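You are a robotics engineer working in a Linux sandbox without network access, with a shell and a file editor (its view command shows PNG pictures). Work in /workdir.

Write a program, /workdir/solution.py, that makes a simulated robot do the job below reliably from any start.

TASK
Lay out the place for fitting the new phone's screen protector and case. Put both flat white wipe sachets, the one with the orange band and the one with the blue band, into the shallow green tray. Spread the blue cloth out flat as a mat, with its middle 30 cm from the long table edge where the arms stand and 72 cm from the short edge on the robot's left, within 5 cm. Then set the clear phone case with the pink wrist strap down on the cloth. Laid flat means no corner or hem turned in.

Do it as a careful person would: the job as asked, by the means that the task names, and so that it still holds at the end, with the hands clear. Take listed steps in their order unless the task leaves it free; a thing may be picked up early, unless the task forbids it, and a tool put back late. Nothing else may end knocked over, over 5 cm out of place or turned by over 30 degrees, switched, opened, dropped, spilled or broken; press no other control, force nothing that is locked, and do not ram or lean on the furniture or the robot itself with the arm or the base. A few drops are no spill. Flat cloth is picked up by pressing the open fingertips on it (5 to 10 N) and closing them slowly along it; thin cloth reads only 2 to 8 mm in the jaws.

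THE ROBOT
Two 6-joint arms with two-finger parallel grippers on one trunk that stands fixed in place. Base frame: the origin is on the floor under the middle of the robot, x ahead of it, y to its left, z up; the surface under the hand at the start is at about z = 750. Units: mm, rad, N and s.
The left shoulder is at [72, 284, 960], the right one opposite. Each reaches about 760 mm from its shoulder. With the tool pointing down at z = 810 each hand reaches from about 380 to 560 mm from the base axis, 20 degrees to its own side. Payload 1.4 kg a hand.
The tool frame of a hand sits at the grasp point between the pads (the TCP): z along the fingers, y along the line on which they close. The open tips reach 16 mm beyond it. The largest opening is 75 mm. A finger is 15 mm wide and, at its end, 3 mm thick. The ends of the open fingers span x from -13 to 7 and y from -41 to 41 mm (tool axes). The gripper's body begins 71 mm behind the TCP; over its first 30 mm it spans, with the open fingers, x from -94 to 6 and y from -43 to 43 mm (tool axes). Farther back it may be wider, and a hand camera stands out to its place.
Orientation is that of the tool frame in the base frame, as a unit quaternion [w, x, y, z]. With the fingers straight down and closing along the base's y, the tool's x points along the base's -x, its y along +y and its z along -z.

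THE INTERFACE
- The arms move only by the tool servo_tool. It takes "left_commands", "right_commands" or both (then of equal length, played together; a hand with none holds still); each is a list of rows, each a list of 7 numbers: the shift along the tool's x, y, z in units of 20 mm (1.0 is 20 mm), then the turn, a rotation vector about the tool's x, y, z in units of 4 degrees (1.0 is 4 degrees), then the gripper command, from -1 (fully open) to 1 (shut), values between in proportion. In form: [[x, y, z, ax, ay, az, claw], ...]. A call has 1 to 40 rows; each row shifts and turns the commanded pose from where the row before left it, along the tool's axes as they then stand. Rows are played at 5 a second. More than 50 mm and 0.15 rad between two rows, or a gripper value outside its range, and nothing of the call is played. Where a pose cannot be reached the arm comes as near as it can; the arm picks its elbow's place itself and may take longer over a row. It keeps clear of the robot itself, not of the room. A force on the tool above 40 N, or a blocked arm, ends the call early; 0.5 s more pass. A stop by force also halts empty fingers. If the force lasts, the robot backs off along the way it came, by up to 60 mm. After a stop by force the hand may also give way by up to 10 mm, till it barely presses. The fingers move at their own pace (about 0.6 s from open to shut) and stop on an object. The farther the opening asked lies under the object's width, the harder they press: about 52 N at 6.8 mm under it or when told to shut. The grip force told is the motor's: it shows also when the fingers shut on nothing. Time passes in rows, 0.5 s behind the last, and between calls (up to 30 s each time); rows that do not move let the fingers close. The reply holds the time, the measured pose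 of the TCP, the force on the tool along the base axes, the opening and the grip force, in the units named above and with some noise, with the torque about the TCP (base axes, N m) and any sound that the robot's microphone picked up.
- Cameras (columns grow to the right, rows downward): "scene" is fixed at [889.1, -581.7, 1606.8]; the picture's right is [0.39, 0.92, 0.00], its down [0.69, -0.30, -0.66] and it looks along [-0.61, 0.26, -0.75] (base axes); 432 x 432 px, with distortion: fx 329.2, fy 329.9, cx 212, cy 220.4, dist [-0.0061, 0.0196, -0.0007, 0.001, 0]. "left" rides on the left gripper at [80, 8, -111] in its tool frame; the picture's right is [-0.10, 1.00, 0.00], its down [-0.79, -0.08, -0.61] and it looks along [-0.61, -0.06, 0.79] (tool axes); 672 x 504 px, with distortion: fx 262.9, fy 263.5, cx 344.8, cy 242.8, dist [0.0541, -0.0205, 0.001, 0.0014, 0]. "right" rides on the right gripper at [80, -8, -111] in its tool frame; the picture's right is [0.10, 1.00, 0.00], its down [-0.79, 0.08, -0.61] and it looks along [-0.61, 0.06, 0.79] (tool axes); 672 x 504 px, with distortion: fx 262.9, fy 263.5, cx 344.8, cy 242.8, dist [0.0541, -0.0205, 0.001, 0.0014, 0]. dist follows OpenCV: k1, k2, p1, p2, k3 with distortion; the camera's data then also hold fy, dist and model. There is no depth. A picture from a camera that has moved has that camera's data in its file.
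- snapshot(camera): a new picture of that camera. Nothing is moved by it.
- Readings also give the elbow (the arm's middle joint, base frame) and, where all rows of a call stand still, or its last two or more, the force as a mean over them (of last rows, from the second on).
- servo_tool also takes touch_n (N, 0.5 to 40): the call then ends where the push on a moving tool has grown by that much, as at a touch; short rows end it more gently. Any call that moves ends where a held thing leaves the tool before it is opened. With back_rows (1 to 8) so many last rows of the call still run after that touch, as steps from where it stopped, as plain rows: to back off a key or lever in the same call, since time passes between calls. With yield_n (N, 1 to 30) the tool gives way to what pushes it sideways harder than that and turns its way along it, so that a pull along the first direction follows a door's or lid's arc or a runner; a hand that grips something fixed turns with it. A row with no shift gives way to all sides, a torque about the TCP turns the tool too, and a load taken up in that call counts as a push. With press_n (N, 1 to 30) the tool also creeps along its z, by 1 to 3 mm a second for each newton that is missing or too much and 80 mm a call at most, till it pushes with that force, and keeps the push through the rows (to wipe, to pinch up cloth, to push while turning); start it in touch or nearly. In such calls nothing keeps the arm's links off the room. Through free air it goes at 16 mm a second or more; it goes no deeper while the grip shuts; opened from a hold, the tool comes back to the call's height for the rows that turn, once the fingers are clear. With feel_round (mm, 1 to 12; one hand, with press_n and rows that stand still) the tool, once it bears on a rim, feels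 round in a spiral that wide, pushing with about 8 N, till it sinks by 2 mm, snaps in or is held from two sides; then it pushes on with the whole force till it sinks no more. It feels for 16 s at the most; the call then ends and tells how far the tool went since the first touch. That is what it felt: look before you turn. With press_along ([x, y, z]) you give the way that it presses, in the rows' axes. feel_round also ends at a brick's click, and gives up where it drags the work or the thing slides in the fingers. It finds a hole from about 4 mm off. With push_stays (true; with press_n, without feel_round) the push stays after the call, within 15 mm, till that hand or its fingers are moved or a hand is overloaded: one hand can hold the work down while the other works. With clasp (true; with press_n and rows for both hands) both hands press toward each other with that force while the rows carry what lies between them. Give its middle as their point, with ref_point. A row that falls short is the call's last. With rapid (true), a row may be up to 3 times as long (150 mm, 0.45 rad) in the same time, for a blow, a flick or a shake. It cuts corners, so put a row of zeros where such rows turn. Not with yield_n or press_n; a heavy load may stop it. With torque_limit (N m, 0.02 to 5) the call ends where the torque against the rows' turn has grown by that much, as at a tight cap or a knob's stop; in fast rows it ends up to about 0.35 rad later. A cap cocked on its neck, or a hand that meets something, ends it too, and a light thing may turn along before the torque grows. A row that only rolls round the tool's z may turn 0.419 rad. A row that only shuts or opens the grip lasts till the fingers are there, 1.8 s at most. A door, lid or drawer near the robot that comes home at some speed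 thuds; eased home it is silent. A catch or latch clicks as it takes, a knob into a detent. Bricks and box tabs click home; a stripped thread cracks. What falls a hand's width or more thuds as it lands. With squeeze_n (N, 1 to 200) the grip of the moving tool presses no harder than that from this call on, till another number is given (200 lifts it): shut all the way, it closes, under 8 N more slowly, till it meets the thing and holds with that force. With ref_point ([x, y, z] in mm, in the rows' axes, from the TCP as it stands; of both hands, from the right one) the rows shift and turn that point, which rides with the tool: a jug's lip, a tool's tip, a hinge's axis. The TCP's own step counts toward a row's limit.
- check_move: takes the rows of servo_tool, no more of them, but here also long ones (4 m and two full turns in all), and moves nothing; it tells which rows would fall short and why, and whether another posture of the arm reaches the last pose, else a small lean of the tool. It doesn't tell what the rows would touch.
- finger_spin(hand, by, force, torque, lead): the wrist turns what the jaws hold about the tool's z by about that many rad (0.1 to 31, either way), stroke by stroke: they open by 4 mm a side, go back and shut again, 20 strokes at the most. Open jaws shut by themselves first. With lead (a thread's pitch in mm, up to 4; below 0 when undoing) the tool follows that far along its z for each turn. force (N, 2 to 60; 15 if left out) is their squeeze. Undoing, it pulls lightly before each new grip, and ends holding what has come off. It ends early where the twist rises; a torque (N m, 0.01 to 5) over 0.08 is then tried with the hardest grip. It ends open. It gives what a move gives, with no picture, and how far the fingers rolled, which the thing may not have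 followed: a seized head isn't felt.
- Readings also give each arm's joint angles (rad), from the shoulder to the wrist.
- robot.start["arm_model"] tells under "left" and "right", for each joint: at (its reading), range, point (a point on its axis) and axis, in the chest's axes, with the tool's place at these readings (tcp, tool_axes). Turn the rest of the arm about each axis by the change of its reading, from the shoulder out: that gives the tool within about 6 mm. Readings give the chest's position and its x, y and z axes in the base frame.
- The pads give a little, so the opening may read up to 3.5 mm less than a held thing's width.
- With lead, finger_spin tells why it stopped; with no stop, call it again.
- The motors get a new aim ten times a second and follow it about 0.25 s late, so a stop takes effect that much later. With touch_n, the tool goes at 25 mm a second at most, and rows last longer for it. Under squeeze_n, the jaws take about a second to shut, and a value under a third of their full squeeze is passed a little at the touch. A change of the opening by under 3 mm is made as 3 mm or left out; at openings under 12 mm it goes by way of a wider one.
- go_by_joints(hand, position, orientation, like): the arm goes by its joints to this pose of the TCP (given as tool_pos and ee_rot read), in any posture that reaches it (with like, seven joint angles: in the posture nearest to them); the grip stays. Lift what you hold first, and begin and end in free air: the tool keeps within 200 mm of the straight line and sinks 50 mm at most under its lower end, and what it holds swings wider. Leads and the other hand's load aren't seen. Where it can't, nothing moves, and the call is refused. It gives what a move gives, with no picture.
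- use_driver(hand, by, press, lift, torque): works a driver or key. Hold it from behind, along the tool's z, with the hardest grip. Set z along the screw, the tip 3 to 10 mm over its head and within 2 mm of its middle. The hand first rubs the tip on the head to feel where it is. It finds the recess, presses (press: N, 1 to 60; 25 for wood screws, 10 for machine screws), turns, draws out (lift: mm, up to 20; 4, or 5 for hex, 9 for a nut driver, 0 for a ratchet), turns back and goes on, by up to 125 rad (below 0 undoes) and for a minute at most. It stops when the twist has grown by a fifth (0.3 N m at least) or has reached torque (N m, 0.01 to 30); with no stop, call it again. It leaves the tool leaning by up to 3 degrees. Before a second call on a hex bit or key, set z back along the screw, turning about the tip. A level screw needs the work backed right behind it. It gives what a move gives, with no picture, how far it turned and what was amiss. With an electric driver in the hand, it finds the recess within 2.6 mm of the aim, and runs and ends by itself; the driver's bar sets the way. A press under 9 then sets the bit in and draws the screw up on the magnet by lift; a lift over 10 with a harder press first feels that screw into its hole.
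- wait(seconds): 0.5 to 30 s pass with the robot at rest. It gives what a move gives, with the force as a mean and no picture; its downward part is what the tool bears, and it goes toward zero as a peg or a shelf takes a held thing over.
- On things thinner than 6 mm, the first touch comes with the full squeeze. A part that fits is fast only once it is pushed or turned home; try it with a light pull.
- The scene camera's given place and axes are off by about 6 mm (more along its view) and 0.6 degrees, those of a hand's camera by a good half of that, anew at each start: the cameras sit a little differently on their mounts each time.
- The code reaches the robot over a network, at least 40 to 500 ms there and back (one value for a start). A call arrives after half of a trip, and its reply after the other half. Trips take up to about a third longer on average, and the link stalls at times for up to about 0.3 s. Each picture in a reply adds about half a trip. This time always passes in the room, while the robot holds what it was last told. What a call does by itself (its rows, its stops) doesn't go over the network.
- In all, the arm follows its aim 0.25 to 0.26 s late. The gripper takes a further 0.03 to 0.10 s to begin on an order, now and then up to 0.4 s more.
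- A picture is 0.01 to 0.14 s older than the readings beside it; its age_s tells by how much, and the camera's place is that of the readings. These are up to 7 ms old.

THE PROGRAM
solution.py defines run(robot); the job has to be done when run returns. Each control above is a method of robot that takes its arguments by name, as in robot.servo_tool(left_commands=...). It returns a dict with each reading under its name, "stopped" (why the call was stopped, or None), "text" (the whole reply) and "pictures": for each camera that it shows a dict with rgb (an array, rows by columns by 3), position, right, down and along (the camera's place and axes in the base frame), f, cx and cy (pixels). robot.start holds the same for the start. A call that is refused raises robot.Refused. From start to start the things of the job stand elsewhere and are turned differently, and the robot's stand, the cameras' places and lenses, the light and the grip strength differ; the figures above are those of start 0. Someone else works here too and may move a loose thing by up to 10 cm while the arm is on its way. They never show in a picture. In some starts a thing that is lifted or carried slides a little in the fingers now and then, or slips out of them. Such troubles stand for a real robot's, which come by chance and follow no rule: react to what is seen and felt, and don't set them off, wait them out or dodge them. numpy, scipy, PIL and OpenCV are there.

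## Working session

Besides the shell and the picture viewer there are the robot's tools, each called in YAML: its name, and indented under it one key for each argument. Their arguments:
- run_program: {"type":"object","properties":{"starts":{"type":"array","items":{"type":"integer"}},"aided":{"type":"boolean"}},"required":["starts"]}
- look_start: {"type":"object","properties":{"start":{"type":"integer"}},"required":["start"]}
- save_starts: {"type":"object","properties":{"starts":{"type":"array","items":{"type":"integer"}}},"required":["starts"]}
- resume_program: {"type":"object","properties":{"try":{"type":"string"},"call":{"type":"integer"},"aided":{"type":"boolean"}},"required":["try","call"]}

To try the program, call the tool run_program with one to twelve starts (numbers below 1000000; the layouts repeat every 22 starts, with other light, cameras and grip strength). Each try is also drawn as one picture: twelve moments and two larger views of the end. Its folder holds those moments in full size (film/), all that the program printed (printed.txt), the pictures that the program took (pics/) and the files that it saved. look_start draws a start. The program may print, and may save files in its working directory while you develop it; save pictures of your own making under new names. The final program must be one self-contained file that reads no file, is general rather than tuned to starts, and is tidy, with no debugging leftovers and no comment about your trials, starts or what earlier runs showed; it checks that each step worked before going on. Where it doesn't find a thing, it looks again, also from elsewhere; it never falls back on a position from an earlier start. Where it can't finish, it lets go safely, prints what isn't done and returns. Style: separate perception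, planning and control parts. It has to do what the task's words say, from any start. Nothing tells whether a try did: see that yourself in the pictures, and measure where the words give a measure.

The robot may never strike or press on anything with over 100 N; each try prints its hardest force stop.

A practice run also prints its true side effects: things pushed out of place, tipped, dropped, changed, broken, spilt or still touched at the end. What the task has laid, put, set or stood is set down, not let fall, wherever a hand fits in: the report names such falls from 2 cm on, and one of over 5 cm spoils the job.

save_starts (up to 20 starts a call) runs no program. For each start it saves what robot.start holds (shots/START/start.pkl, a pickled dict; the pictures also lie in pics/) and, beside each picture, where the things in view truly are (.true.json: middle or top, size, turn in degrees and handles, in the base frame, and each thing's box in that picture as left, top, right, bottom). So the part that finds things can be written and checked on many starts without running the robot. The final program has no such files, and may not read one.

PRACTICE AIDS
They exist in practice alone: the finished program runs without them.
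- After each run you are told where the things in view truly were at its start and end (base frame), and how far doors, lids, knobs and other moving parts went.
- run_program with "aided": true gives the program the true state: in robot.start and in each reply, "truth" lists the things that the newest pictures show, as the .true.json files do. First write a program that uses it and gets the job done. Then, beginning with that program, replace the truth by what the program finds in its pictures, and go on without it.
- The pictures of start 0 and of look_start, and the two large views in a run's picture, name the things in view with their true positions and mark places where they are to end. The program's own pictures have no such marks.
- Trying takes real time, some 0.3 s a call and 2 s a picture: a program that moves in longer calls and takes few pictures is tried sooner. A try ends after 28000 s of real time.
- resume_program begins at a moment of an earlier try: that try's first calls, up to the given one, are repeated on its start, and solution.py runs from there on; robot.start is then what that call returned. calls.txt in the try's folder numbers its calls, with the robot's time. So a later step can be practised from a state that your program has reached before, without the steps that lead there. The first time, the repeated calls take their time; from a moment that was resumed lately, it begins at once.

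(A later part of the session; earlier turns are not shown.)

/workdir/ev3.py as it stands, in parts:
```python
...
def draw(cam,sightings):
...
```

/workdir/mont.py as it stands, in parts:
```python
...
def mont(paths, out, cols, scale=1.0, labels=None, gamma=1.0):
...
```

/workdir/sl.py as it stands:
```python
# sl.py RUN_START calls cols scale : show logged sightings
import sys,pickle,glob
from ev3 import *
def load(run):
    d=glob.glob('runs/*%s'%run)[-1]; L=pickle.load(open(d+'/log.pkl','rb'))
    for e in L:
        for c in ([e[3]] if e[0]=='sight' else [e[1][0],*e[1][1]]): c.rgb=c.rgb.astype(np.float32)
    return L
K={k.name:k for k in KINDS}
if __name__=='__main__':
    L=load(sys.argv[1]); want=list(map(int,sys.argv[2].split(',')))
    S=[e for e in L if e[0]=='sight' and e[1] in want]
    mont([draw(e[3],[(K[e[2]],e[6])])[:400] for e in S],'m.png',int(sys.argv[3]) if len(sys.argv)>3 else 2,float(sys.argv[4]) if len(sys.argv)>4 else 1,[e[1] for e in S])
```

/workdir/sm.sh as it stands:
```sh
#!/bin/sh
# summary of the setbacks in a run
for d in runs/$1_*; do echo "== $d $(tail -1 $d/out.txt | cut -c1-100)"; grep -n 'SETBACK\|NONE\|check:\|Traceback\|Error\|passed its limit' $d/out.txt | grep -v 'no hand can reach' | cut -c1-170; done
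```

run_program:
  starts: [6,8,10,11,15,20,27,36,62,70]

```text
start 6: the program ran to its end; ended at 291 s after 190 calls; force stops 0; side effects: none; picture: runs/027_start6/film.png
truly, at the start (base frame, mm): dry wipe sachet middle [273.0, 206.0, 751.0], turned -29.0 degrees; fitting tray middle [345.0, 362.0, 756.0], turned -116.0 degrees; wet wipe sachet middle [299.0, 78.0, 751.0], turned -67.0 degrees; microfibre cloth middle [354.0, -52.0, 751.0], its own corners [[272.0, 18.0, 751.0], [284.0, -129.0, 751.0], [431.0, -121.0, 751.0], [419.0, 26.0, 751.0]], 100% lying open; clear middle patch top [500.0, -220.0, 750.0], turned -90.0 degrees; clear phone case middle [572.0, 384.0, 758.0], turned -133.0 degrees; screen protector middle [536.0, 404.0, 751.0], turned -170.0 degrees; backing film middle [540.0, 405.0, 751.0], turned -170.0 degrees; paper sleeve middle [534.0, 419.0, 752.0]; wrist strap middle [643.0, 253.0, 754.0]; trapezium card middle [336.0, -441.0, 750.0], turned -86.0 degrees; strap collar middle [647.0, 308.0, 756.0], turned to -0.8 degrees (shut -95.0, open 95.0); card holder middle [461.0, -407.0, 752.0], turned -92.0 degrees; triangle card middle [419.0, -431.0, 751.0], turned -54.0 degrees; circle card middle [400.0, -453.0, 750.0], turned -90.0 degrees; star card middle [359.0, -463.0, 751.0], turned -90.0 degrees
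truly, at the end (base frame, mm): dry wipe sachet middle [315.0, 374.0, 755.0], turned 65.0 degrees; fitting tray middle [348.0, 360.0, 756.0], turned -116.0 degrees; wet wipe sachet middle [387.0, 341.0, 755.0], turned 65.0 degrees; microfibre cloth middle [504.0, -233.0, 750.0], its own corners [[422.0, -164.0, 751.0], [436.0, -311.0, 751.0], [582.0, -300.0, 751.0], [568.0, -153.0, 751.0]], 100% lying open; clear middle patch top [500.0, -220.0, 750.0], turned -90.0 degrees; clear phone case middle [511.0, -231.0, 756.0], turned 105.0 degrees; wrist strap middle [356.0, -263.0, 754.0]; trapezium card middle [336.0, -441.0, 750.0], turned -86.0 degrees; strap collar middle [408.0, -267.0, 756.0], turned to 1.0 degrees (shut -95.0, open 95.0); star card middle [359.0, -463.0, 751.0], turned -90.0 degrees; circle card middle [400.0, -453.0, 750.0], turned -90.0 degrees; triangle card middle [419.0, -431.0, 751.0], turned -54.0 degrees; card holder middle [461.0, -407.0, 752.0], turned -92.0 degrees; square card middle [300.0, -558.0, 750.0], turned -80.0 degrees; clear wrapper middle [433.0, -533.0, 752.0]; screen protector middle [536.0, 403.0, 752.0], turned -171.0 degrees
truly, parts that move: strap collar turns from -95 (shut) to 95 (open) degrees: -0.8 at the start, -2.9 to 91.2 on the way, 1 at the end; strap ring turns from -55 (shut) to 105 (open) degrees: 0.1 at the start, -24.4 to 40.4 on the way, 33.3 at the end

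start 8: the program ran to its end; ended at 313 s after 170 calls; force stops 0; side effects: none; picture: runs/027_start8/film.png
truly, at the start (base frame, mm): dry wipe sachet middle [270.0, 301.0, 751.0], turned -143.0 degrees; fitting tray middle [351.0, 406.0, 756.0], turned 96.0 degrees; wet wipe sachet middle [339.0, 138.0, 751.0], turned -110.0 degrees; microfibre cloth middle [354.0, -2.0, 751.0], its own corners [[272.0, 68.0, 751.0], [284.0, -79.0, 751.0], [431.0, -71.0, 751.0], [419.0, 76.0, 751.0]], 100% lying open; clear middle patch top [500.0, -170.0, 750.0], turned -90.0 degrees; clear phone case middle [572.0, 434.0, 758.0], turned -133.0 degrees; screen protector middle [536.0, 454.0, 751.0], turned -170.0 degrees; backing film middle [540.0, 455.0, 751.0], turned -170.0 degrees; paper sleeve middle [534.0, 469.0, 752.0]; wrist strap middle [643.0, 303.0, 754.0]; trapezium card middle [336.0, -391.0, 750.0], turned -86.0 degrees; strap collar middle [647.0, 358.0, 756.0], turned to -0.8 degrees (shut -95.0, open 95.0); triangle card middle [419.0, -381.0, 751.0], turned -54.0 degrees; card holder middle [461.0, -357.0, 752.0], turned -92.0 degrees; star card middle [359.0, -413.0, 751.0], turned -90.0 degrees; circle card middle [400.0, -403.0, 750.0], turned -90.0 degrees
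truly, at the end (base frame, mm): dry wipe sachet middle [326.0, 402.0, 755.0], turned -84.0 degrees; fitting tray middle [361.0, 406.0, 756.0], turned 96.0 degrees; wet wipe sachet middle [406.0, 409.0, 755.0], turned 6.0 degrees; microfibre cloth middle [514.0, -182.0, 750.0], its own corners [[429.0, -115.0, 751.0], [447.0, -261.0, 751.0], [594.0, -247.0, 751.0], [576.0, -100.0, 751.0]], 100% lying open; clear middle patch top [500.0, -170.0, 750.0], turned -90.0 degrees; clear phone case middle [515.0, -185.0, 756.0], turned 91.0 degrees; trapezium card middle [336.0, -391.0, 750.0], turned -86.0 degrees; star card middle [359.0, -413.0, 751.0], turned -90.0 degrees; circle card middle [400.0, -403.0, 750.0], turned -90.0 degrees; triangle card middle [419.0, -381.0, 751.0], turned -54.0 degrees; wrist strap middle [356.0, -182.0, 754.0]; square card middle [300.0, -508.0, 750.0], turned -80.0 degrees; strap collar middle [407.0, -195.0, 756.0], turned to 0.8 degrees (shut -95.0, open 95.0); card holder middle [461.0, -357.0, 752.0], turned -92.0 degrees; clear wrapper middle [433.0, -483.0, 752.0]; screen protector middle [536.0, 454.0, 752.0], turned -171.0 degrees
truly, parts that move: strap collar turns from -95 (shut) to 95 (open) degrees: -0.8 at the start, -12.2 to 91.7 on the way, 0.8 at the end; strap ring turns from -55 (shut) to 105 (open) degrees: 0.1 at the start, 0.1 to 41.7 on the way, 38.1 at the end

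start 10: the program ran to its end; ended at 272 s after 176 calls; force stops 0; side effects: none; picture: runs/027_start10/film.png
truly, at the start (base frame, mm): dry wipe sachet middle [267.0, 245.0, 751.0], turned -102.0 degrees; fitting tray middle [386.0, 256.0, 756.0], turned 169.0 degrees; wet wipe sachet middle [266.0, 138.0, 751.0], turned 104.0 degrees; microfibre cloth middle [354.0, -102.0, 751.0], its own corners [[272.0, -32.0, 751.0], [284.0, -179.0, 751.0], [431.0, -171.0, 751.0], [419.0, -24.0, 751.0]], 100% lying open; clear middle patch top [500.0, -270.0, 750.0], turned -90.0 degrees; clear phone case middle [572.0, 334.0, 758.0], turned -133.0 degrees; screen protector middle [536.0, 354.0, 751.0], turned -170.0 degrees; backing film middle [540.0, 355.0, 751.0], turned -170.0 degrees; paper sleeve middle [534.0, 369.0, 752.0]; wrist strap middle [643.0, 203.0, 754.0]; strap collar middle [647.0, 258.0, 756.0], turned to -0.8 degrees (shut -95.0, open 95.0); trapezium card middle [336.0, -491.0, 750.0], turned -86.0 degrees; card holder middle [461.0, -457.0, 752.0], turned -92.0 degrees; triangle card middle [419.0, -481.0, 751.0], turned -54.0 degrees; new phone middle [682.0, 26.0, 755.0], turned -90.0 degrees; circle card middle [400.0, -503.0, 750.0], turned -90.0 degrees
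truly, at the end (base frame, mm): dry wipe sachet middle [386.0, 230.0, 755.0], turned -100.0 degrees; fitting tray middle [387.0, 265.0, 756.0], turned 169.0 degrees; wet wipe sachet middle [398.0, 311.0, 755.0], turned 79.0 degrees; microfibre cloth middle [504.0, -263.0, 750.0], its own corners [[422.0, -193.0, 751.0], [435.0, -340.0, 751.0], [582.0, -331.0, 751.0], [569.0, -184.0, 751.0]], 100% lying open; clear middle patch top [500.0, -270.0, 750.0], turned -90.0 degrees; clear phone case middle [507.0, -257.0, 756.0], turned 105.0 degrees; wrist strap middle [354.0, -299.0, 754.0]; strap collar middle [406.0, -296.0, 756.0], turned to 1.0 degrees (shut -95.0, open 95.0); trapezium card middle [336.0, -491.0, 750.0], turned -86.0 degrees; star card middle [359.0, -513.0, 751.0], turned -90.0 degrees; triangle card middle [419.0, -481.0, 751.0], turned -54.0 degrees; circle card middle [400.0, -503.0, 750.0], turned -90.0 degrees; card holder middle [461.0, -457.0, 752.0], turned -92.0 degrees; paper sleeve middle [535.0, 370.0, 753.0]; screen protector middle [537.0, 355.0, 752.0], turned -170.0 degrees; backing film middle [541.0, 356.0, 752.0], turned -170.0 degrees
truly, parts that move: strap collar turns from -95 (shut) to 95 (open) degrees: -0.8 at the start, -1 to 93.3 on the way, 1 at the end; strap ring turns from -55 (shut) to 105 (open) degrees: 0.1 at the start, -1.1 to 50.4 on the way, 44.3 at the end

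start 11: the program ran to its end; ended at 97 s after 60 calls; force stops 0; side effects: none; picture: runs/027_start11/film.png
truly, at the start (base frame, mm): dry wipe sachet middle [247.0, 445.0, 751.0], turned 93.0 degrees; fitting tray middle [354.0, 357.0, 756.0], turned -170.0 degrees; wet wipe sachet middle [256.0, 112.0, 751.0], turned 79.0 degrees; microfibre cloth middle [304.0, -2.0, 751.0], its own corners [[222.0, 68.0, 751.0], [234.0, -79.0, 751.0], [381.0, -71.0, 751.0], [369.0, 76.0, 751.0]], 100% lying open; clear middle patch top [450.0, -170.0, 750.0], turned -90.0 degrees; clear phone case middle [522.0, 434.0, 758.0], turned -133.0 degrees; card holder middle [411.0, -357.0, 752.0], turned -92.0 degrees; trapezium card middle [286.0, -391.0, 750.0], turned -86.0 degrees; triangle card middle [369.0, -381.0, 751.0], turned -54.0 degrees; wrist strap middle [593.0, 303.0, 754.0]; screen protector middle [486.0, 454.0, 751.0], turned -170.0 degrees; backing film middle [490.0, 455.0, 751.0], turned -170.0 degrees; circle card middle [350.0, -403.0, 750.0], turned -90.0 degrees; paper sleeve middle [484.0, 469.0, 752.0]; new phone middle [632.0, 126.0, 755.0], turned -90.0 degrees; star card middle [309.0, -413.0, 751.0], turned -90.0 degrees
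truly, at the end (base frame, mm): dry wipe sachet middle [277.0, 406.0, 758.0], turned 65.0 degrees; fitting tray middle [354.0, 357.0, 756.0], turned -170.0 degrees; wet wipe sachet middle [256.0, 112.0, 751.0], turned 79.0 degrees; microfibre cloth middle [304.0, -2.0, 751.0], its own corners [[222.0, 68.0, 751.0], [234.0, -79.0, 751.0], [381.0, -71.0, 751.0], [369.0, 76.0, 751.0]], 100% lying open; clear middle patch top [450.0, -170.0, 750.0], turned -90.0 degrees; clear phone case middle [522.0, 434.0, 758.0], turned -133.0 degrees; trapezium card middle [286.0, -391.0, 750.0], turned -86.0 degrees; star card middle [309.0, -413.0, 751.0], turned -90.0 degrees; circle card middle [350.0, -403.0, 750.0], turned -90.0 degrees; triangle card middle [369.0, -381.0, 751.0], turned -54.0 degrees; card holder middle [411.0, -357.0, 752.0], turned -92.0 degrees; square card middle [250.0, -508.0, 750.0], turned -80.0 degrees; clear wrapper middle [383.0, -483.0, 752.0]; screen protector middle [486.0, 454.0, 751.0], turned -170.0 degrees; backing film middle [490.0, 455.0, 751.0], turned -170.0 degrees; paper sleeve middle [484.0, 469.0, 752.0]
truly, parts that move: strap collar turns from -95 (shut) to 95 (open) degrees: -0.8 at the start, -0.8 to -0.8 on the way, -0.8 at the end

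start 15: the program ran to its end; ended at 305 s after 185 calls; force stops 0; side effects: none; picture: runs/027_start15/film.png
truly, at the start (base frame, mm): dry wipe sachet middle [294.0, 303.0, 751.0], turned 13.0 degrees; fitting tray middle [349.0, 418.0, 756.0], turned 86.0 degrees; wet wipe sachet middle [233.0, 28.0, 751.0], turned -60.0 degrees; microfibre cloth middle [354.0, -52.0, 751.0], its own corners [[272.0, 18.0, 751.0], [284.0, -129.0, 751.0], [431.0, -121.0, 751.0], [419.0, 26.0, 751.0]], 100% lying open; clear middle patch top [500.0, -220.0, 750.0], turned -90.0 degrees; clear phone case middle [572.0, 384.0, 758.0], turned -133.0 degrees; screen protector middle [536.0, 404.0, 751.0], turned -170.0 degrees; backing film middle [540.0, 405.0, 751.0], turned -170.0 degrees; paper sleeve middle [534.0, 419.0, 752.0]; wrist strap middle [643.0, 253.0, 754.0]; strap collar middle [647.0, 308.0, 756.0], turned to -0.8 degrees (shut -95.0, open 95.0); new phone middle [682.0, 76.0, 755.0], turned -90.0 degrees; trapezium card middle [336.0, -441.0, 750.0], turned -86.0 degrees
truly, at the end (base frame, mm): dry wipe sachet middle [317.0, 417.0, 755.0], turned 87.0 degrees; fitting tray middle [350.0, 418.0, 756.0], turned 86.0 degrees; wet wipe sachet middle [393.0, 415.0, 755.0], turned 89.0 degrees; microfibre cloth middle [497.0, -225.0, 750.0], its own corners [[414.0, -156.0, 751.0], [429.0, -303.0, 751.0], [576.0, -292.0, 751.0], [561.0, -145.0, 751.0]], 100% lying open; clear middle patch top [500.0, -220.0, 750.0], turned -90.0 degrees; clear phone case middle [502.0, -231.0, 756.0], turned 156.0 degrees; trapezium card middle [336.0, -441.0, 750.0], turned -86.0 degrees; wrist strap middle [420.0, -368.0, 755.0]; star card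 middle [359.0, -463.0, 751.0], turned -90.0 degrees; circle card middle [400.0, -453.0, 750.0], turned -90.0 degrees; triangle card middle [419.0, -431.0, 751.0], turned -54.0 degrees; strap collar middle [461.0, -331.0, 757.0], turned to -1.6 degrees (shut -95.0, open 95.0); card holder middle [462.0, -407.0, 752.0], turned -92.0 degrees; square card middle [300.0, -558.0, 750.0], turned -80.0 degrees; clear wrapper middle [433.0, -533.0, 753.0]; screen protector middle [534.0, 405.0, 752.0], turned -174.0 degrees
truly, parts that move: strap collar turns from -95 (shut) to 95 (open) degrees: -0.8 at the start, -4.7 to 91.3 on the way, -1.6 at the end; strap ring turns from -55 (shut) to 105 (open) degrees: 0.1 at the start, 0.1 to 41.9 on the way, 25.1 at the end

start 20: the program ran to its end; ended at 291 s after 201 calls; force stops 0; side effects: none; picture: runs/027_start20/film.png
truly, at the start (base frame, mm): dry wipe sachet middle [256.0, 281.0, 751.0], turned -103.0 degrees; fitting tray middle [366.0, 315.0, 756.0], turned -12.0 degrees; wet wipe sachet middle [242.0, 124.0, 751.0], turned -93.0 degrees; microfibre cloth middle [354.0, -52.0, 751.0], its own corners [[272.0, 18.0, 751.0], [284.0, -129.0, 751.0], [431.0, -121.0, 751.0], [419.0, 26.0, 751.0]], 100% lying open; clear middle patch top [500.0, -220.0, 750.0], turned -90.0 degrees; clear phone case middle [572.0, 384.0, 758.0], turned -133.0 degrees; trapezium card middle [336.0, -441.0, 750.0], turned -86.0 degrees; card holder middle [461.0, -407.0, 752.0], turned -92.0 degrees; triangle card middle [419.0, -431.0, 751.0], turned -54.0 degrees; circle card middle [400.0, -453.0, 750.0], turned -90.0 degrees; star card middle [359.0, -463.0, 751.0], turned -90.0 degrees; screen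 protector middle [536.0, 404.0, 751.0], turned -170.0 degrees; backing film middle [540.0, 405.0, 751.0], turned -170.0 degrees; paper sleeve middle [534.0, 419.0, 752.0]
truly, at the end (base frame, mm): dry wipe sachet middle [360.0, 278.0, 755.0], turned -102.0 degrees; fitting tray middle [366.0, 315.0, 756.0], turned -12.0 degrees; wet wipe sachet middle [378.0, 355.0, 755.0], turned -102.0 degrees; microfibre cloth middle [502.0, -220.0, 750.0], its own corners [[423.0, -147.0, 751.0], [431.0, -295.0, 751.0], [578.0, -290.0, 751.0], [570.0, -143.0, 751.0]], 100% lying open; clear middle patch top [500.0, -220.0, 750.0], turned -90.0 degrees; clear phone case middle [501.0, -230.0, 756.0], turned 90.0 degrees; wrist strap middle [343.0, -224.0, 754.0]; trapezium card middle [336.0, -441.0, 750.0], turned -86.0 degrees; strap collar middle [394.0, -239.0, 756.0], turned to 0.9 degrees (shut -95.0, open 95.0); star card middle [359.0, -463.0, 751.0], turned -90.0 degrees; circle card middle [400.0, -453.0, 750.0], turned -90.0 degrees; triangle card middle [419.0, -431.0, 751.0], turned -54.0 degrees; card holder middle [461.0, -407.0, 752.0], turned -92.0 degrees; square card middle [300.0, -558.0, 750.0], turned -80.0 degrees; clear wrapper middle [433.0, -533.0, 752.0]; screen protector middle [536.0, 404.0, 752.0], turned -171.0 degrees
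truly, parts that move: strap collar turns from -95 (shut) to 95 (open) degrees: -0.8 at the start, -0.8 to 86.6 on the way, 0.9 at the end; strap ring turns from -55 (shut) to 105 (open) degrees: 0.1 at the start, -16.3 to 77 on the way, 39.9 at the end; new phone power key slides from 0 (shut) to 1 (open) mm: -0 at the start, -0 to -0 on the way, -0 at the end; new phone volume down key slides from 0 (shut) to 1 (open) mm: -0 at the start, -0 to -0 on the way, -0 at the end; new phone volume up key slides from 0 (shut) to 1 (open) mm: -0 at the start, -0 to -0 on the way, -0 at the end

start 27: the program ran to its end; ended at 238 s after 151 calls; force stops 0; side effects: none; picture: runs/027_start27/film.png
truly, at the start (base frame, mm): dry wipe sachet middle [434.0, 83.0, 751.0], turned -159.0 degrees; fitting tray middle [488.0, -206.0, 756.0], turned -142.0 degrees; wet wipe sachet middle [284.0, -194.0, 751.0], turned -40.0 degrees; microfibre cloth middle [213.0, -287.0, 751.0], its own corners [[206.0, -180.0, 751.0], [110.0, -292.0, 751.0], [219.0, -390.0, 751.0], [315.0, -278.0, 751.0]], 100% lying open; clear middle patch top [198.0, -509.0, 750.0], turned -135.0 degrees; clear phone case middle [676.0, -133.0, 758.0], turned -178.0 degrees; new phone middle [536.0, -429.0, 755.0], turned -135.0 degrees; felt squeegee middle [442.0, -633.0, 753.0], turned -123.0 degrees; wrist strap middle [633.0, -276.0, 754.0]; card holder middle [39.0, -614.0, 752.0], turned -137.0 degrees
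truly, at the end (base frame, mm): dry wipe sachet middle [465.0, -175.0, 755.0], turned 128.0 degrees; fitting tray middle [485.0, -205.0, 756.0], turned -141.0 degrees; wet wipe sachet middle [507.0, -235.0, 755.0], turned -50.0 degrees; microfibre cloth middle [199.0, -512.0, 751.0], its own corners [[188.0, -406.0, 751.0], [96.0, -521.0, 751.0], [210.0, -614.0, 750.0], [301.0, -500.0, 751.0]], 100% lying open; clear middle patch top [198.0, -509.0, 750.0], turned -135.0 degrees; clear phone case middle [199.0, -520.0, 756.0], turned 164.0 degrees; new phone middle [536.0, -429.0, 755.0], turned -135.0 degrees; strap collar middle [182.0, -626.0, 756.0], turned to 1.0 degrees (shut -95.0, open 95.0)
truly, parts that move: strap collar turns from -95 (shut) to 95 (open) degrees: -0.8 at the start, -0.8 to 87.8 on the way, 1 at the end; strap ring turns from -55 (shut) to 105 (open) degrees: 0.1 at the start, 0.1 to 50.4 on the way, 48.6 at the end

start 36: the program ran to its end; ended at 75 s after 44 calls; force stops 0; side effects: none; picture: runs/027_start36/film.png
truly, at the start (base frame, mm): dry wipe sachet middle [253.0, 444.0, 751.0], turned 80.0 degrees; fitting tray middle [373.0, 348.0, 756.0], turned 24.0 degrees; wet wipe sachet middle [281.0, 160.0, 751.0], turned -137.0 degrees; microfibre cloth middle [354.0, -2.0, 751.0], its own corners [[272.0, 69.0, 751.0], [284.0, -79.0, 751.0], [431.0, -71.0, 751.0], [419.0, 76.0, 751.0]], 100% lying open; clear middle patch top [500.0, -170.0, 750.0], turned -90.0 degrees; clear phone case middle [572.0, 434.0, 758.0], turned -133.0 degrees; trapezium card middle [336.0, -391.0, 750.0], turned -85.0 degrees; card holder middle [462.0, -357.0, 752.0], turned -92.0 degrees; triangle card middle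 [420.0, -381.0, 751.0], turned -54.0 degrees; circle card middle [400.0, -403.0, 750.0], turned -90.0 degrees; star card middle [360.0, -413.0, 751.0], turned -90.0 degrees; screen protector middle [536.0, 454.0, 751.0], turned -170.0 degrees; backing film middle [540.0, 455.0, 751.0], turned -170.0 degrees; paper sleeve middle [534.0, 469.0, 752.0]; wrist strap middle [643.0, 303.0, 754.0]
truly, at the end (base frame, mm): dry wipe sachet middle [360.0, 377.0, 755.0], turned 115.0 degrees; fitting tray middle [374.0, 344.0, 756.0], turned 24.0 degrees; wet wipe sachet middle [281.0, 160.0, 751.0], turned -137.0 degrees; microfibre cloth middle [354.0, -2.0, 751.0], its own corners [[272.0, 69.0, 751.0], [284.0, -79.0, 751.0], [431.0, -71.0, 751.0], [419.0, 76.0, 751.0]], 100% lying open; clear middle patch top [500.0, -170.0, 750.0], turned -90.0 degrees; clear phone case middle [572.0, 434.0, 758.0], turned -133.0 degrees; trapezium card middle [336.0, -391.0, 750.0], turned -85.0 degrees; star card middle [360.0, -413.0, 751.0], turned -90.0 degrees; circle card middle [400.0, -403.0, 750.0], turned -90.0 degrees; triangle card middle [420.0, -381.0, 751.0], turned -54.0 degrees; square card middle [300.0, -508.0, 750.0], turned -80.0 degrees; card holder middle [462.0, -357.0, 752.0], turned -92.0 degrees; clear wrapper middle [433.0, -483.0, 752.0]; screen protector middle [536.0, 454.0, 751.0], turned -170.0 degrees; backing film middle [540.0, 455.0, 751.0], turned -170.0 degrees; paper sleeve middle [534.0, 469.0, 752.0]
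truly, parts that move: strap collar turns from -95 (shut) to 95 (open) degrees: -0.8 at the start, -0.8 to -0.8 on the way, -0.8 at the end; strap ring turns from -55 (shut) to 105 (open) degrees: 0.1 at the start, 0.1 to 0.1 on the way, 0.1 at the end

start 62: the program ran to its end; ended at 80 s after 44 calls; force stops 0; side effects: none; picture: runs/027_start62/film.png
truly, at the start (base frame, mm): dry wipe sachet middle [272.0, 274.0, 751.0], turned 67.0 degrees; fitting tray middle [407.0, 162.0, 756.0], turned -173.0 degrees; wet wipe sachet middle [298.0, 102.0, 751.0], turned 64.0 degrees; microfibre cloth middle [354.0, -102.0, 751.0], its own corners [[272.0, -32.0, 751.0], [284.0, -179.0, 751.0], [431.0, -171.0, 751.0], [419.0, -24.0, 751.0]], 100% lying open; clear middle patch top [500.0, -270.0, 750.0], turned -90.0 degrees; clear phone case middle [572.0, 334.0, 758.0], turned -133.0 degrees; screen protector middle [536.0, 354.0, 751.0], turned -170.0 degrees; backing film middle [540.0, 355.0, 751.0], turned -170.0 degrees; wrist strap middle [643.0, 203.0, 754.0]; paper sleeve middle [534.0, 369.0, 752.0]; trapezium card middle [336.0, -491.0, 750.0], turned -86.0 degrees; card holder middle [461.0, -457.0, 752.0], turned -92.0 degrees; triangle card middle [419.0, -481.0, 751.0], turned -54.0 degrees; strap collar middle [647.0, 258.0, 756.0], turned to -0.8 degrees (shut -95.0, open 95.0); circle card middle [400.0, -503.0, 750.0], turned -90.0 degrees; star card middle [359.0, -513.0, 751.0], turned -90.0 degrees
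truly, at the end (base frame, mm): dry wipe sachet middle [403.0, 202.0, 755.0], turned 6.0 degrees; fitting tray middle [406.0, 167.0, 756.0], turned -173.0 degrees; wet wipe sachet middle [298.0, 102.0, 751.0], turned 64.0 degrees; microfibre cloth middle [354.0, -102.0, 751.0], its own corners [[272.0, -32.0, 751.0], [284.0, -179.0, 751.0], [431.0, -171.0, 751.0], [419.0, -24.0, 751.0]], 100% lying open; clear middle patch top [500.0, -270.0, 750.0], turned -90.0 degrees; clear phone case middle [572.0, 334.0, 758.0], turned -133.0 degrees; trapezium card middle [336.0, -491.0, 750.0], turned -86.0 degrees; star card middle [359.0, -513.0, 751.0], turned -90.0 degrees; triangle card middle [419.0, -481.0, 751.0], turned -54.0 degrees; circle card middle [400.0, -503.0, 750.0], turned -90.0 degrees; card holder middle [461.0, -457.0, 752.0], turned -92.0 degrees; square card middle [300.0, -608.0, 750.0], turned -80.0 degrees; paper sleeve middle [534.0, 369.0, 752.0]; screen protector middle [536.0, 354.0, 751.0], turned -170.0 degrees; backing film middle [540.0, 355.0, 751.0], turned -170.0 degrees; clear wrapper middle [433.0, -583.0, 752.0]
truly, parts that move: strap collar turns from -95 (shut) to 95 (open) degrees: -0.8 at the start, -0.8 to -0.8 on the way, -0.8 at the end

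start 70: the program ran to its end; ended at 264 s after 175 calls; force stops 0; side effects: none; picture: runs/027_start70/film.png
truly, at the start (base frame, mm): dry wipe sachet middle [329.0, 86.0, 751.0], turned -56.0 degrees; fitting tray middle [502.0, 62.0, 756.0], turned 48.0 degrees; wet wipe sachet middle [359.0, 0.0, 751.0], turned 111.0 degrees; microfibre cloth middle [213.0, -216.0, 751.0], its own corners [[206.0, -109.0, 751.0], [110.0, -221.0, 751.0], [219.0, -319.0, 751.0], [315.0, -207.0, 751.0]], 100% lying open; clear middle patch top [198.0, -438.0, 750.0], turned -135.0 degrees; clear phone case middle [676.0, -62.0, 758.0], turned -178.0 degrees; felt squeegee middle [442.0, -562.0, 753.0], turned -123.0 degrees; new phone middle [536.0, -358.0, 755.0], turned -135.0 degrees; card holder middle [39.0, -543.0, 752.0], turned -137.0 degrees; triangle card middle [-8.0, -531.0, 751.0], turned -99.0 degrees; screen protector middle [665.0, -22.0, 751.0], turned 145.0 degrees; backing film middle [668.0, -25.0, 751.0], turned 145.0 degrees; wrist strap middle [633.0, -205.0, 754.0]
truly, at the end (base frame, mm): dry wipe sachet middle [467.0, 90.0, 755.0], turned 48.0 degrees; fitting tray middle [500.0, 64.0, 756.0], turned 48.0 degrees; wet wipe sachet middle [532.0, 41.0, 755.0], turned 47.0 degrees; microfibre cloth middle [202.0, -452.0, 750.0], its own corners [[259.0, -360.0, 751.0], [115.0, -395.0, 751.0], [147.0, -539.0, 751.0], [290.0, -503.0, 751.0]], 100% lying open; clear middle patch top [198.0, -438.0, 750.0], turned -135.0 degrees; clear phone case middle [200.0, -453.0, 756.0], turned -56.0 degrees; strap collar middle [288.0, -390.0, 756.0], turned to 1.0 degrees (shut -95.0, open 95.0); strap ring middle [273.0, -401.0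, 756.0], turned to 25.0 degrees (shut -55.0, open 105.0); wrist strap middle [341.0, -387.0, 754.0]; new phone middle [536.0, -358.0, 755.0], turned -135.0 degrees; felt squeegee middle [442.0, -562.0, 753.0], turned -123.0 degrees; card holder middle [39.0, -543.0, 752.0], turned -137.0 degrees; triangle card middle [-8.0, -531.0, 751.0], turned -99.0 degrees
truly, parts that move: strap collar turns from -95 (shut) to 95 (open) degrees: -0.8 at the start, -2.7 to 88.9 on the way, 1 at the end; strap ring turns from -55 (shut) to 105 (open) degrees: 0.1 at the start, 0.1 to 33 on the way, 25 at the end; new phone power key slides from 0 (shut) to 1 (open) mm: -0 at the start, -0 to -0 on the way, -0 at the end; new phone volume down key slides from 0 (shut) to 1 (open) mm: -0 at the start, -0 to -0 on the way, -0 at the end; new phone volume up key slides from 0 (shut) to 1 (open) mm: -0 at the start, -0 to -0 on the way, -0 at the end
```

```bash
cd /workdir && sh sm.sh 027 | cut -c1-170 | grep -v check: | head -40; for s in 11 36 62; do echo == $s; tail -32 runs/027_start$s/out.txt | cut -c1-190; done
```

```text
== runs/027_start10 The job is done.
== runs/027_start11 Not done: both sachets in the tray; the cloth flat at its place; the case on the cloth
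26:!!! SETBACK 29 the left hand was stopped: stopped in row 16 (left hand): the held thing left the tool; the commanded pose is now the measured one
32: 35  see orange band NONE guess (268 412 75)
33:!!! SETBACK 35 the sachet with the orange band is not where it was expected
39: 41  see orange band NONE guess (268 412 75)
40:!!! SETBACK 41 the sachet with the orange band is not where it was expected
46: 47  see orange band NONE guess (268 412 75)
47:!!! SETBACK 47 the sachet with the orange band is not where it was expected
53: 53  see orange band NONE guess (457 403 120)
54:!!! SETBACK 53 the sachet with the orange band is not where it was expected
60: 59  see orange band NONE guess (445 469 75)
61:!!! SETBACK 59 the sachet with the orange band is not where it was expected
== runs/027_start15 The job is done.
== runs/027_start20 The job is done.
117:148  see case NONE guess (356 -47 150)
118:!!! SETBACK 148 the case is not where it was expected
127:159  see case NONE guess (232 -221 148)
128:!!! SETBACK 159 the case is not where it was expected
== runs/027_start27 The job is done.
43: 51  see e blue band NONE guess (-23 -674 165)
44:!!! SETBACK 51 the sachet with the blue band is not where it was expected
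== runs/027_start36 Not done: both sachets in the tray; the cloth flat at its place; the case on the cloth
== runs/027_start6 The job is done.
49:!!! SETBACK 57 the left hand was stopped: stopped in row 9 (left hand): the held thing left the tool; the commanded pose is now the measured one
== runs/027_start62 Not done: both sachets in the tray; the cloth flat at its place; the case on the cloth
== runs/027_start70 The job is done.
== runs/027_start8 The job is done.
== 11
!!! SETBACK 35 the sachet with the orange band is not where it was expected
Setback: the sachet with the orange band is not where it was expected
 36 l  8r (268 331 h284 y8 p16.0 s-0.0) w74.9 F[-1  2 -4]  
    find sachet with the orange band (268 412 75)
    chose left (268 412 h0 y-15 p-12.0 s0.0) (364 324 h4 y10 p-12.0 s0.0)
 39 l  8r (271 411 h81 y-15 p-11.2 s0.4) w74.9 F[0 1 2]  
 41  see orange band NONE guess (268 412 75)
!!! SETBACK 41 the sachet with the orange band is not where it was expected
Setback: the sachet with the orange band is not where it was expected
 42 l  8r (267 331 h286 y8 p16.4 s0.1) w74.9 F[1 1 0]  
    find sachet with the orange band (268 412 75)
    chose left (268 412 h0 y-15 p0.0 s0.0) (364 324 h4 y10 p0.0 s0.0)
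 45 l  8r (271 411 h81 y-14 p1.0 s0.1) w74.9 F[ 1 -1  2]  
 47  see orange band NONE guess (268 412 75)
!!! SETBACK 47 the sachet with the orange band is not where it was expected
Setback: the sachet with the orange band is not where it was expected
 48 l  8r (265 331 h283 y8 p16.3 s0.1) w74.9 F[-1  2 -4]  
    find sachet with the orange band (457 403 120)
    chose left (457 403 h0 y30 p0.0 s0.0) (364 324 h4 y10 p0.0 s0.0)
 51 l 10r (441 401 h83 y30 p1.0 s0.3) w74.9 F[-7 -3 -1]  
 53  see orange band NONE guess (457 403 120)
!!! SETBACK 53 the sachet with the orange band is not where it was expected
Setback: the sachet with the orange band is not where it was expected
 54 l 10r (269 331 h287 y10 p16.3 s-0.1) w74.9 F[ 1  0 -3]  
    find sachet with the orange band (445 469 75)
    chose left (445 469 h0 y-15 p0.0 s0.0) (364 324 h4 y10 p0.0 s0.0)
 57 l 11r (430 456 h81 y-15 p1.0 s-0.2) w74.9 F[-9 -4 -1]  
 59  see orange band NONE guess (445 469 75)
!!! SETBACK 59 the sachet with the orange band is not where it was expected
Setback: the sachet with the orange band is not where it was expected
 60 l 11r (268 333 h285 y8 p16.1 s0.2) w74.9 F[3 3 0]  
Not done: both sachets in the tray; the cloth flat at its place; the case on the cloth
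== 36
 24 l  6r (254 450 h-4 y-7 p-11.8 s0.1) w75.1 F[-1 -1  2]  
 25 l  4r (256 451 h-6 y-7 p-11.8 s0.7) w74.9 F[-3 -2 10] press_n=10.0 
 26 l 11r (254 452 h-6 y-7 p-12.4 s0.8) w54.0 F[ 0 -1  9] squeeze_n=25.0 
 27 l  8r (249 449 h25 y-7 p-13.0 s0.3) w54.0 F[-2  0 -2]  
 28 l  3r (249 449 h40 y-7 p-12.9 s0.3) w54.0 F[ 1  0 -3]  
 29 l 12r (349 335 h80 y25 p-11.0 s-0.5) w54.0 F[-5 -1  0]  
 31  see tray (375 348 27) e[-1.6 -0.7 -4.1] 0.61/0.62 guess (378 346 25)
 33 l  7r (357 376 h43 y27 p-12.2 s-0.2) w54.0 F[1 1 1]  
 34 l  1r (357 381 h39 y27 p-12.4 s-0.3) w54.0 F[ 0 -1  1]  
 35 l  6r (362 385 h5 y27 p-11.3 s0.2) w54.0 F[0 0 2]  
 36 l  4r (362 385 h-1 y27 p-11.3 s0.2) w54.0 F[-1  0  5] press_n=2.5 
 37 l  4r (363 385 h-1 y27 p-11.3 s0.1) w54.0 F[-1 -1  6] press_n=2.5 
 38 l  4r (362 385 h-1 y27 p-11.4 s0.1) w67.0 F[0 0 4]  
 39 l  6r (356 382 h38 y26 p-12.6 s0.4) w67.0 F[-1  0 -3]  
 40 l  2r (356 383 h55 y26 p-12.7 s0.3) w67.0 F[ 2  1 -2]  
 41 l  5r (375 348 h171 y9 p-0.0 s0.3) w35.8 F[6 0 1]  
 43  see tray (377 342 27) e[-1.1  0.2 -7.5] 0.97/1.00 guess (375 348 27)
 43  see orange band (365 380 117) e[  0.7  -1.  -12.2] 1.00/1.00 guess (359 376 117)
!!! SETBACK 43 no hand can reach it
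Setback: no hand can reach it
!!! SETBACK 43 no hand can reach it
Setback: no hand can reach it
!!! SETBACK 43 no hand can reach it
Setback: no hand can reach it
!!! SETBACK 43 no hand can reach it
Setback: no hand can reach it
!!! SETBACK 43 no hand can reach it
Setback: no hand can reach it
!!! SETBACK 43 no hand can reach it
Setback: no hand can reach it
 44 l  6r (268 331 h289 y8 p17.1 s0.3) w0.0 F[ 0  0 -1]  
Not done: both sachets in the tray; the cloth flat at its place; the case on the cloth
== 62
 24 l  5r (276 276 h-3 y68 p0.0 s-0.2) w75.1 F[-1  0  7]  
 25 l  4r (276 276 h-3 y68 p0.0 s-0.2) w75.1 F[-3  1 12] press_n=10.0 
 26 l 11r (274 276 h-4 y68 p-0.6 s0.6) w49.0 F[-2  0 11] squeeze_n=25.0 
 27 l  8r (272 276 h28 y68 p-0.8 s0.8) w49.0 F[ 3  0 -3]  
 28 l  2r (271 276 h40 y68 p-0.7 s0.8) w49.0 F[-1  0 -2]  
 29 l 19r (378 156 h80 y11 p1.0 s-0.2) w49.0 F[-6  3 -1]  
 31  see tray (411 165 7) e[ 1.  -4.1 -5.3] 0.72/0.72 guess (410 162 10)
 33 l  7r (402 199 h41 y7 p-0.6 s0.2) w49.0 F[-6  0  0]  
 34 l  1r (409 202 h38 y7 p0.5 s-0.1) w49.0 F[4 0 0]  
 35 l  5r (409 202 h5 y7 p0.5 s-0.2) w49.0 F[-1 -1  2]  
 36 l  4r (409 202 h-0 y7 p0.6 s-0.2) w49.0 F[ 0 -1  4] press_n=2.5 
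 37 l  4r (409 202 h-0 y7 p0.6 s-0.2) w49.0 F[0 0 6] press_n=2.5 
 38 l  4r (409 201 h-0 y7 p0.5 s-0.5) w61.9 F[-3  0  5]  
 39 l  6r (403 203 h35 y7 p-1.3 s0.1) w61.9 F[-1 -1 -2]  
 40 l  2r (404 202 h56 y7 p-1.3 s0.1) w61.9 F[-1 -1 -3]  
 41 l  5r (411 166 h168 y-20 p0.9 s0.4) w29.9 F[ 0  1 -2]  
 43  see tray (409 167 7) e[ 0.9 -4.2 -7.1] 1.00/1.00 guess (411 165 7)
 43  see orange band (408 203 6) e[  1.1  -4.7 -10.5] 1.00/1.00 guess (404 205 7)
!!! SETBACK 43 no hand can reach it
Setback: no hand can reach it
!!! SETBACK 43 no hand can reach it
Setback: no hand can reach it
!!! SETBACK 43 no hand can reach it
Setback: no hand can reach it
!!! SETBACK 43 no hand can reach it
Setback: no hand can reach it
!!! SETBACK 43 no hand can reach it
Setback: no hand can reach it
!!! SETBACK 43 no hand can reach it
Setback: no hand can reach it
 44 l 10r (268 330 h293 y8 p18.2 s0.1) w0.0 F[ 1 -1  1]  
Not done: both sachets in the tray; the cloth flat at its place; the case on the cloth
```

```bash
cd /workdir && python - <<'E'
from sl import *
ims=[];lab=[]
for run,want in (('027_start11',(35,47)),('027_start20',(148,159))):
    for e in load(run):
        if e[0]=='sight' and e[1] in want: ims.append(draw(e[3],[(K[e[2]],e[6])])[:400]); lab.append(e[1])
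mont(ims,'m.png',2,1,lab)
E
sed -n '/^13[5-9] /,/^17[0-2] /p' runs/027_start20/out.txt | cut -c1-150 | head -50; grep survey runs/027_start{36,62,27,70}/out.txt | cut -c1-220
```

```text
135 l 11r (288 -77 h31 y-120 p14.2 s-1.1) w1.8 F[ 2 -5 -1]  
136 l  1r (292 -78 h38 y-120 p14.9 s-0.2) w1.8 F[ 2 -2 -2]  
137 l  6r (296 -85 h16 y-120 p16.0 s1.6) w1.8 F[-1  0  2]  
138 l  4r (296 -85 h7 y-120 p15.9 s1.6) w1.8 F[0 0 2] press_n=2.5 
139 l  4r (297 -86 h3 y-120 p16.0 s1.8) w1.8 F[-2  1  3] press_n=2.5 
140 l  4r (294 -84 h3 y-120 p16.0 s1.1) w14.7 F[0 0 1]  
141 l  6r (291 -80 h36 y-120 p15.5 s-0.0) w14.7 F[-3  3 -2]  
142 l  2r (291 -80 h55 y-120 p15.4 s0.0) w14.7 F[ 0 -1 -2]  
143 l 21r (267 329 h287 y8 p17.3 s-1.4) w14.7 F[ 2 -2 -1]  
    chose right (360 -118 h0 y60 p0.0 s0.0) (345 -127 h120 y60 p0.0 s0.0) (358 -262 h120 y0 p0.0 s0.0) (443 -262 h0 y0 p0.0 s0.0)
146 r 12r (349 -121 h83 y60 p1.0 s-0.4) w26.1 F[-4 -2  0]  
148  see case NONE guess (356 -47 150)
!!! SETBACK 148 the case is not where it was expected
Setback: the case is not where it was expected
149 r 12r (275 -329 h285 y-7 p16.5 s-0.3) w26.1 F[ 0  1 -3]  
    find case (361 -47 145)
    chose right (358 -118 h2 y55 p0.0 s10.0) (343 -127 h120 y55 p0.0 s10.0) (358 -262 h120 y0 p0.0 s0.0) (443 -262 h0 y0 p0.0 s0.0)
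153 r 12r (352 -127 h79 y54 p0.3 s9.0) w26.1 F[ 0 -1  0]  
155  see case (232 -221 148) e[-0.1  0.5  1.1] 0.25/0.32 guess (361 -47 145)
    chose right (233 -292 h2 y58 p0.0 s10.0) (233 -292 h120 y58 p0.0 s10.0) (358 -262 h120 y0 p0.0 s0.0) (443 -262 h0 y0 p0.0 s0.0)
157 r  8r (235 -288 h75 y58 p-0.3 s10.8) w26.1 F[3 2 0]  
159  see case NONE guess (232 -221 148)
!!! SETBACK 159 the case is not where it was expected
Setback: the case is not where it was expected
160 r 11r (266 -331 h287 y-8 p17.4 s0.4) w26.1 F[ 0  0 -2]  
    find case (361 -47 145)
    chose right (358 -118 h2 y55 p0.0 s10.0) (343 -127 h120 y55 p0.0 s10.0) (358 -262 h120 y0 p0.0 s0.0) (443 -262 h0 y0 p0.0 s0.0)
164 r 12r (351 -125 h78 y54 p0.3 s9.1) w26.1 F[-1 -1  1]  
166  see case (364 -50 147) e[-0.5  1.6  0.1] 0.49/0.64 guess (361 -47 145)
168 r  2r (363 -121 h31 y57 p-0.4 s10.1) w26.1 F[-4 -2  1]  
170  see case (364 -49 147) e[-0.5  2.4  1.3] 0.65/0.72 guess (364 -50 147)
runs/027_start36/out.txt:    survey {'orange band': '(250 439 75)', 'e blue band': '(682 -491 -180)', 'tray': '(378 346 25)', 'cloth': '(354 -2 0)', 'case': '(568 430 -130)'} corner (207 550 -0) mat [ 506.7 -170. ] shift
runs/027_start62/out.txt:    survey {'orange band': '(259 274 60)', 'e blue band': '(823 -539 -90)', 'tray': '(410 162 10)', 'cloth': '(354 -102 5)', 'case': '(571 334 -130)'} corner (199 448 0) mat [ 503.9 -270. ] shift
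runs/027_start27/out.txt:    survey {'orange band': '(430 79 -150)', 'e blue band': '(-23 -674 165)', 'tray': '(486 -206 40)', 'cloth': '(210 -290 50)', 'case': '(670 -131 -175)'} corner (482 207 -45) mat [ 191.5 -516.8]
runs/027_start70/out.txt:    survey {'orange band': '(334 94 -60)', 'e blue band': '(286 37 45)', 'tray': '(502 70 50)', 'cloth': '(218 -210 50)', 'case': '(673 -53 -175)'} corner (487 286 -44) mat [ 202.6 -440.1] shift 
```

View /workdir/m.png

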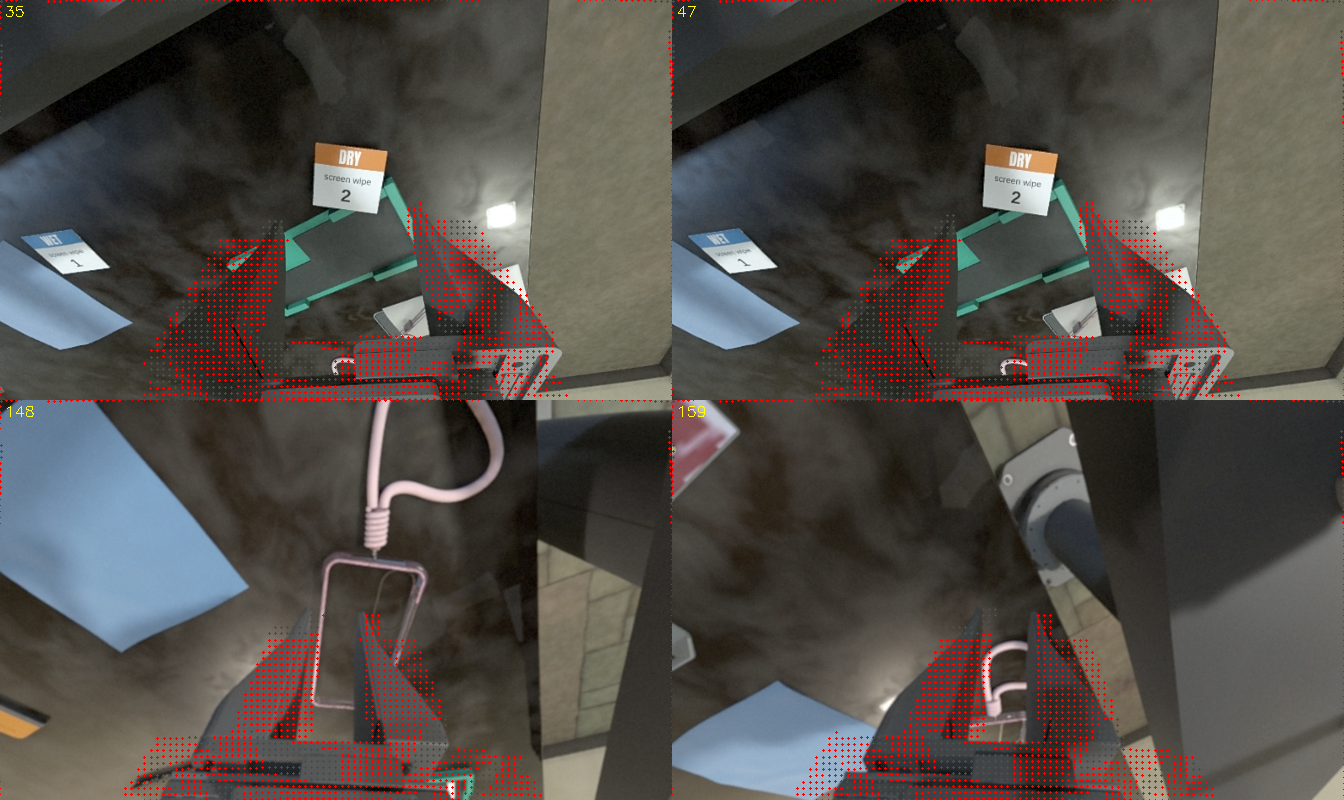

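```bash
cd /workdir && cat dbg.py; python dbg.py 027_start20 148,155,166; python dbg.py 027_start11 35,47 2>&1 | tail -20
```

```text
# dbg.py RUN_START calls : refit logged sightings, verbosely
import sys
from sl import *
from dev import fp
L=load(sys.argv[1]); want=list(map(int,sys.argv[2].split(','))); ims=[]
for e in L:
    if e[0]=='sight' and e[1] in want and (len(sys.argv)<4 or sys.argv[3] in e[2]):
        _,n,name,cam,guess,err,s,spread=e; k=K[name]; best=None
        for reaches in ((10,6,3,2,1),(26,18,12,7,4,2,1)):
            f=fit_outline(cam,k,guess,err,spread,reaches)
            print(n,name,'prior',err*[57,57,1],f and (fp(f.pose),f.error*[57,57,1],round(f.found,2),round(f.in_view,2)))
            if f and (best is None or f.found>best.found): best=f
        ims.append(draw(cam,[(k,best)])[:420])
mont(ims,'m.png',2,1)
148 case prior [0. 0. 0.] ('(368 -45 148)', array([0.1, 0.1, 0.9]), np.float64(0.31), np.float64(0.58))
148 case prior [0. 0. 0.] ('(366 -48 148)', array([-1.5,  0.9, -1.8]), np.float64(0.39), np.float64(0.58))
155 case prior [0. 0. 0.] ('(364 -50 148)', array([-0.8,  1.1,  0.4]), np.float64(0.49), np.float64(0.69))
155 case prior [0. 0. 0.] ('(364 -50 148)', array([-0.8,  1.1,  0.4]), np.float64(0.49), np.float64(0.69))
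166 case prior [0. 0. 0.] ('(364 -50 147)', array([-0.5,  1.6,  0.3]), np.float64(0.47), np.float64(0.62))
166 case prior [0. 0. 0.] ('(364 -50 147)', array([-0.5,  1.6,  0.3]), np.float64(0.47), np.float64(0.62))
35 sachet with the orange band prior [0.1 0.2 1.2] None
35 sachet with the orange band prior [0.1 0.2 1.2] ('(265 409 63)', array([-0. ,  9.8, -7. ]), np.float64(1.0), np.float64(1.0))
47 sachet with the orange band prior [0.1 0.2 1.2] None
47 sachet with the orange band prior [0.1 0.2 1.2] ('(265 409 63)', array([-0.1, 10.1, -7. ]), np.float64(1.0), np.float64(1.0))
```

```bash
cd /workdir && grep -h 'see case (' runs/02[2-7]*/out.txt | awk '{for(i=1;i<=NF;i++) if($i ~ /^[01]\.[0-9]+\/[01]/) print $i}' | sort | awk -F/ '{printf "%s/%s ", $1,$2}' | cut -c1-900; echo; for k in tray band; do grep -h "see .*$k (" runs/02[2-7]*/out.txt | awk '{for(i=1;i<=NF;i++) if($i ~ /^[01]\.[0-9]+\/[01]/) print $i}' | sort | head -25 | tr '\n' ' '; echo; done; grep -c 'NONE' runs/02[4-7]*/out.txt | grep -v ':0'; python dbg.py 027_start20 148,155 >/dev/null
```

```text
0.25/0.32 0.46/0.46 0.47/0.49 0.49/0.64 0.49/0.65 0.50/0.53 0.50/0.58 0.53/0.53 0.53/0.54 0.53/0.57 0.53/0.57 0.53/0.58 0.53/0.72 0.54/0.54 0.54/0.56 0.54/0.56 0.54/0.57 0.54/0.60 0.54/0.61 0.56/0.56 0.56/0.57 0.56/0.57 0.56/0.58 0.56/0.58 0.56/0.58 0.56/0.62 0.56/0.64 0.57/0.57 0.57/0.57 0.57/0.58 0.57/0.64 0.57/0.71 0.58/0.61 0.58/0.67 0.60/0.60 0.60/0.67 0.61/0.61 0.62/0.62 0.62/0.62 0.62/0.62 0.64/0.64 0.64/0.76 0.64/0.79 0.65/0.67 0.65/0.68 0.65/0.72 0.67/0.68 0.67/0.68 0.68/0.68 0.68/0.74 0.68/0.75 0.68/0.75 0.69/0.75 0.71/0.76 0.72/0.72 0.72/0.74 0.74/0.74 0.74/0.75 0.75/0.75 0.75/0.75 0.75/0.76 0.76/0.78 0.76/0.79 0.78/0.78 0.78/0.78 0.78/0.79 0.79/1.00 0.81/1.00 0.81/1.00 0.82/0.86 0.83/1.00 0.83/1.00 0.85/1.00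 0.86/1.00 0.86/1.00 0.88/1.00 0.88/1.00 0.88/1.00 0.89/1.00 0.89/1.00 0.89/1.00 0.90/1.00 0.90/1.00 0.90/1.00 0.90/1.00 0.90/1.00 0.92/1.00 0.92/1.00 0.92/1.00 0.93/1.00 

0.00/0.00 0.00/0.00 0.36/0.46 0.39/0.54 0.47/0.51 0.47/0.51 0.49/0.49 0.49/0.54 0.50/0.50 0.50/0.50 0.50/0.50 0.50/0.55 0.51/0.53 0.51/0.58 0.54/0.54 0.54/0.54 0.55/0.55 0.55/0.55 0.55/0.55 0.55/0.57 0.55/0.58 0.55/0.58 0.57/0.57 0.57/0.58 0.57/0.58 
0.73/0.73 0.75/0.75 0.75/0.75 0.78/0.78 0.80/1.00 0.81/0.83 0.84/0.84 0.89/0.95 0.89/1.00 0.89/1.00 0.91/1.00 0.91/1.00 0.91/1.00 0.91/1.00 0.91/1.00 0.92/0.92 0.94/1.00 0.94/1.00 0.94/1.00 0.94/1.00 0.94/1.00 0.95/1.00 0.95/1.00 0.95/1.00 0.97/0.97 
runs/024_start0/out.txt:1
runs/024_start53/out.txt:3
runs/027_start11/out.txt:5
runs/027_start20/out.txt:2
runs/027_start27/out.txt:1
```

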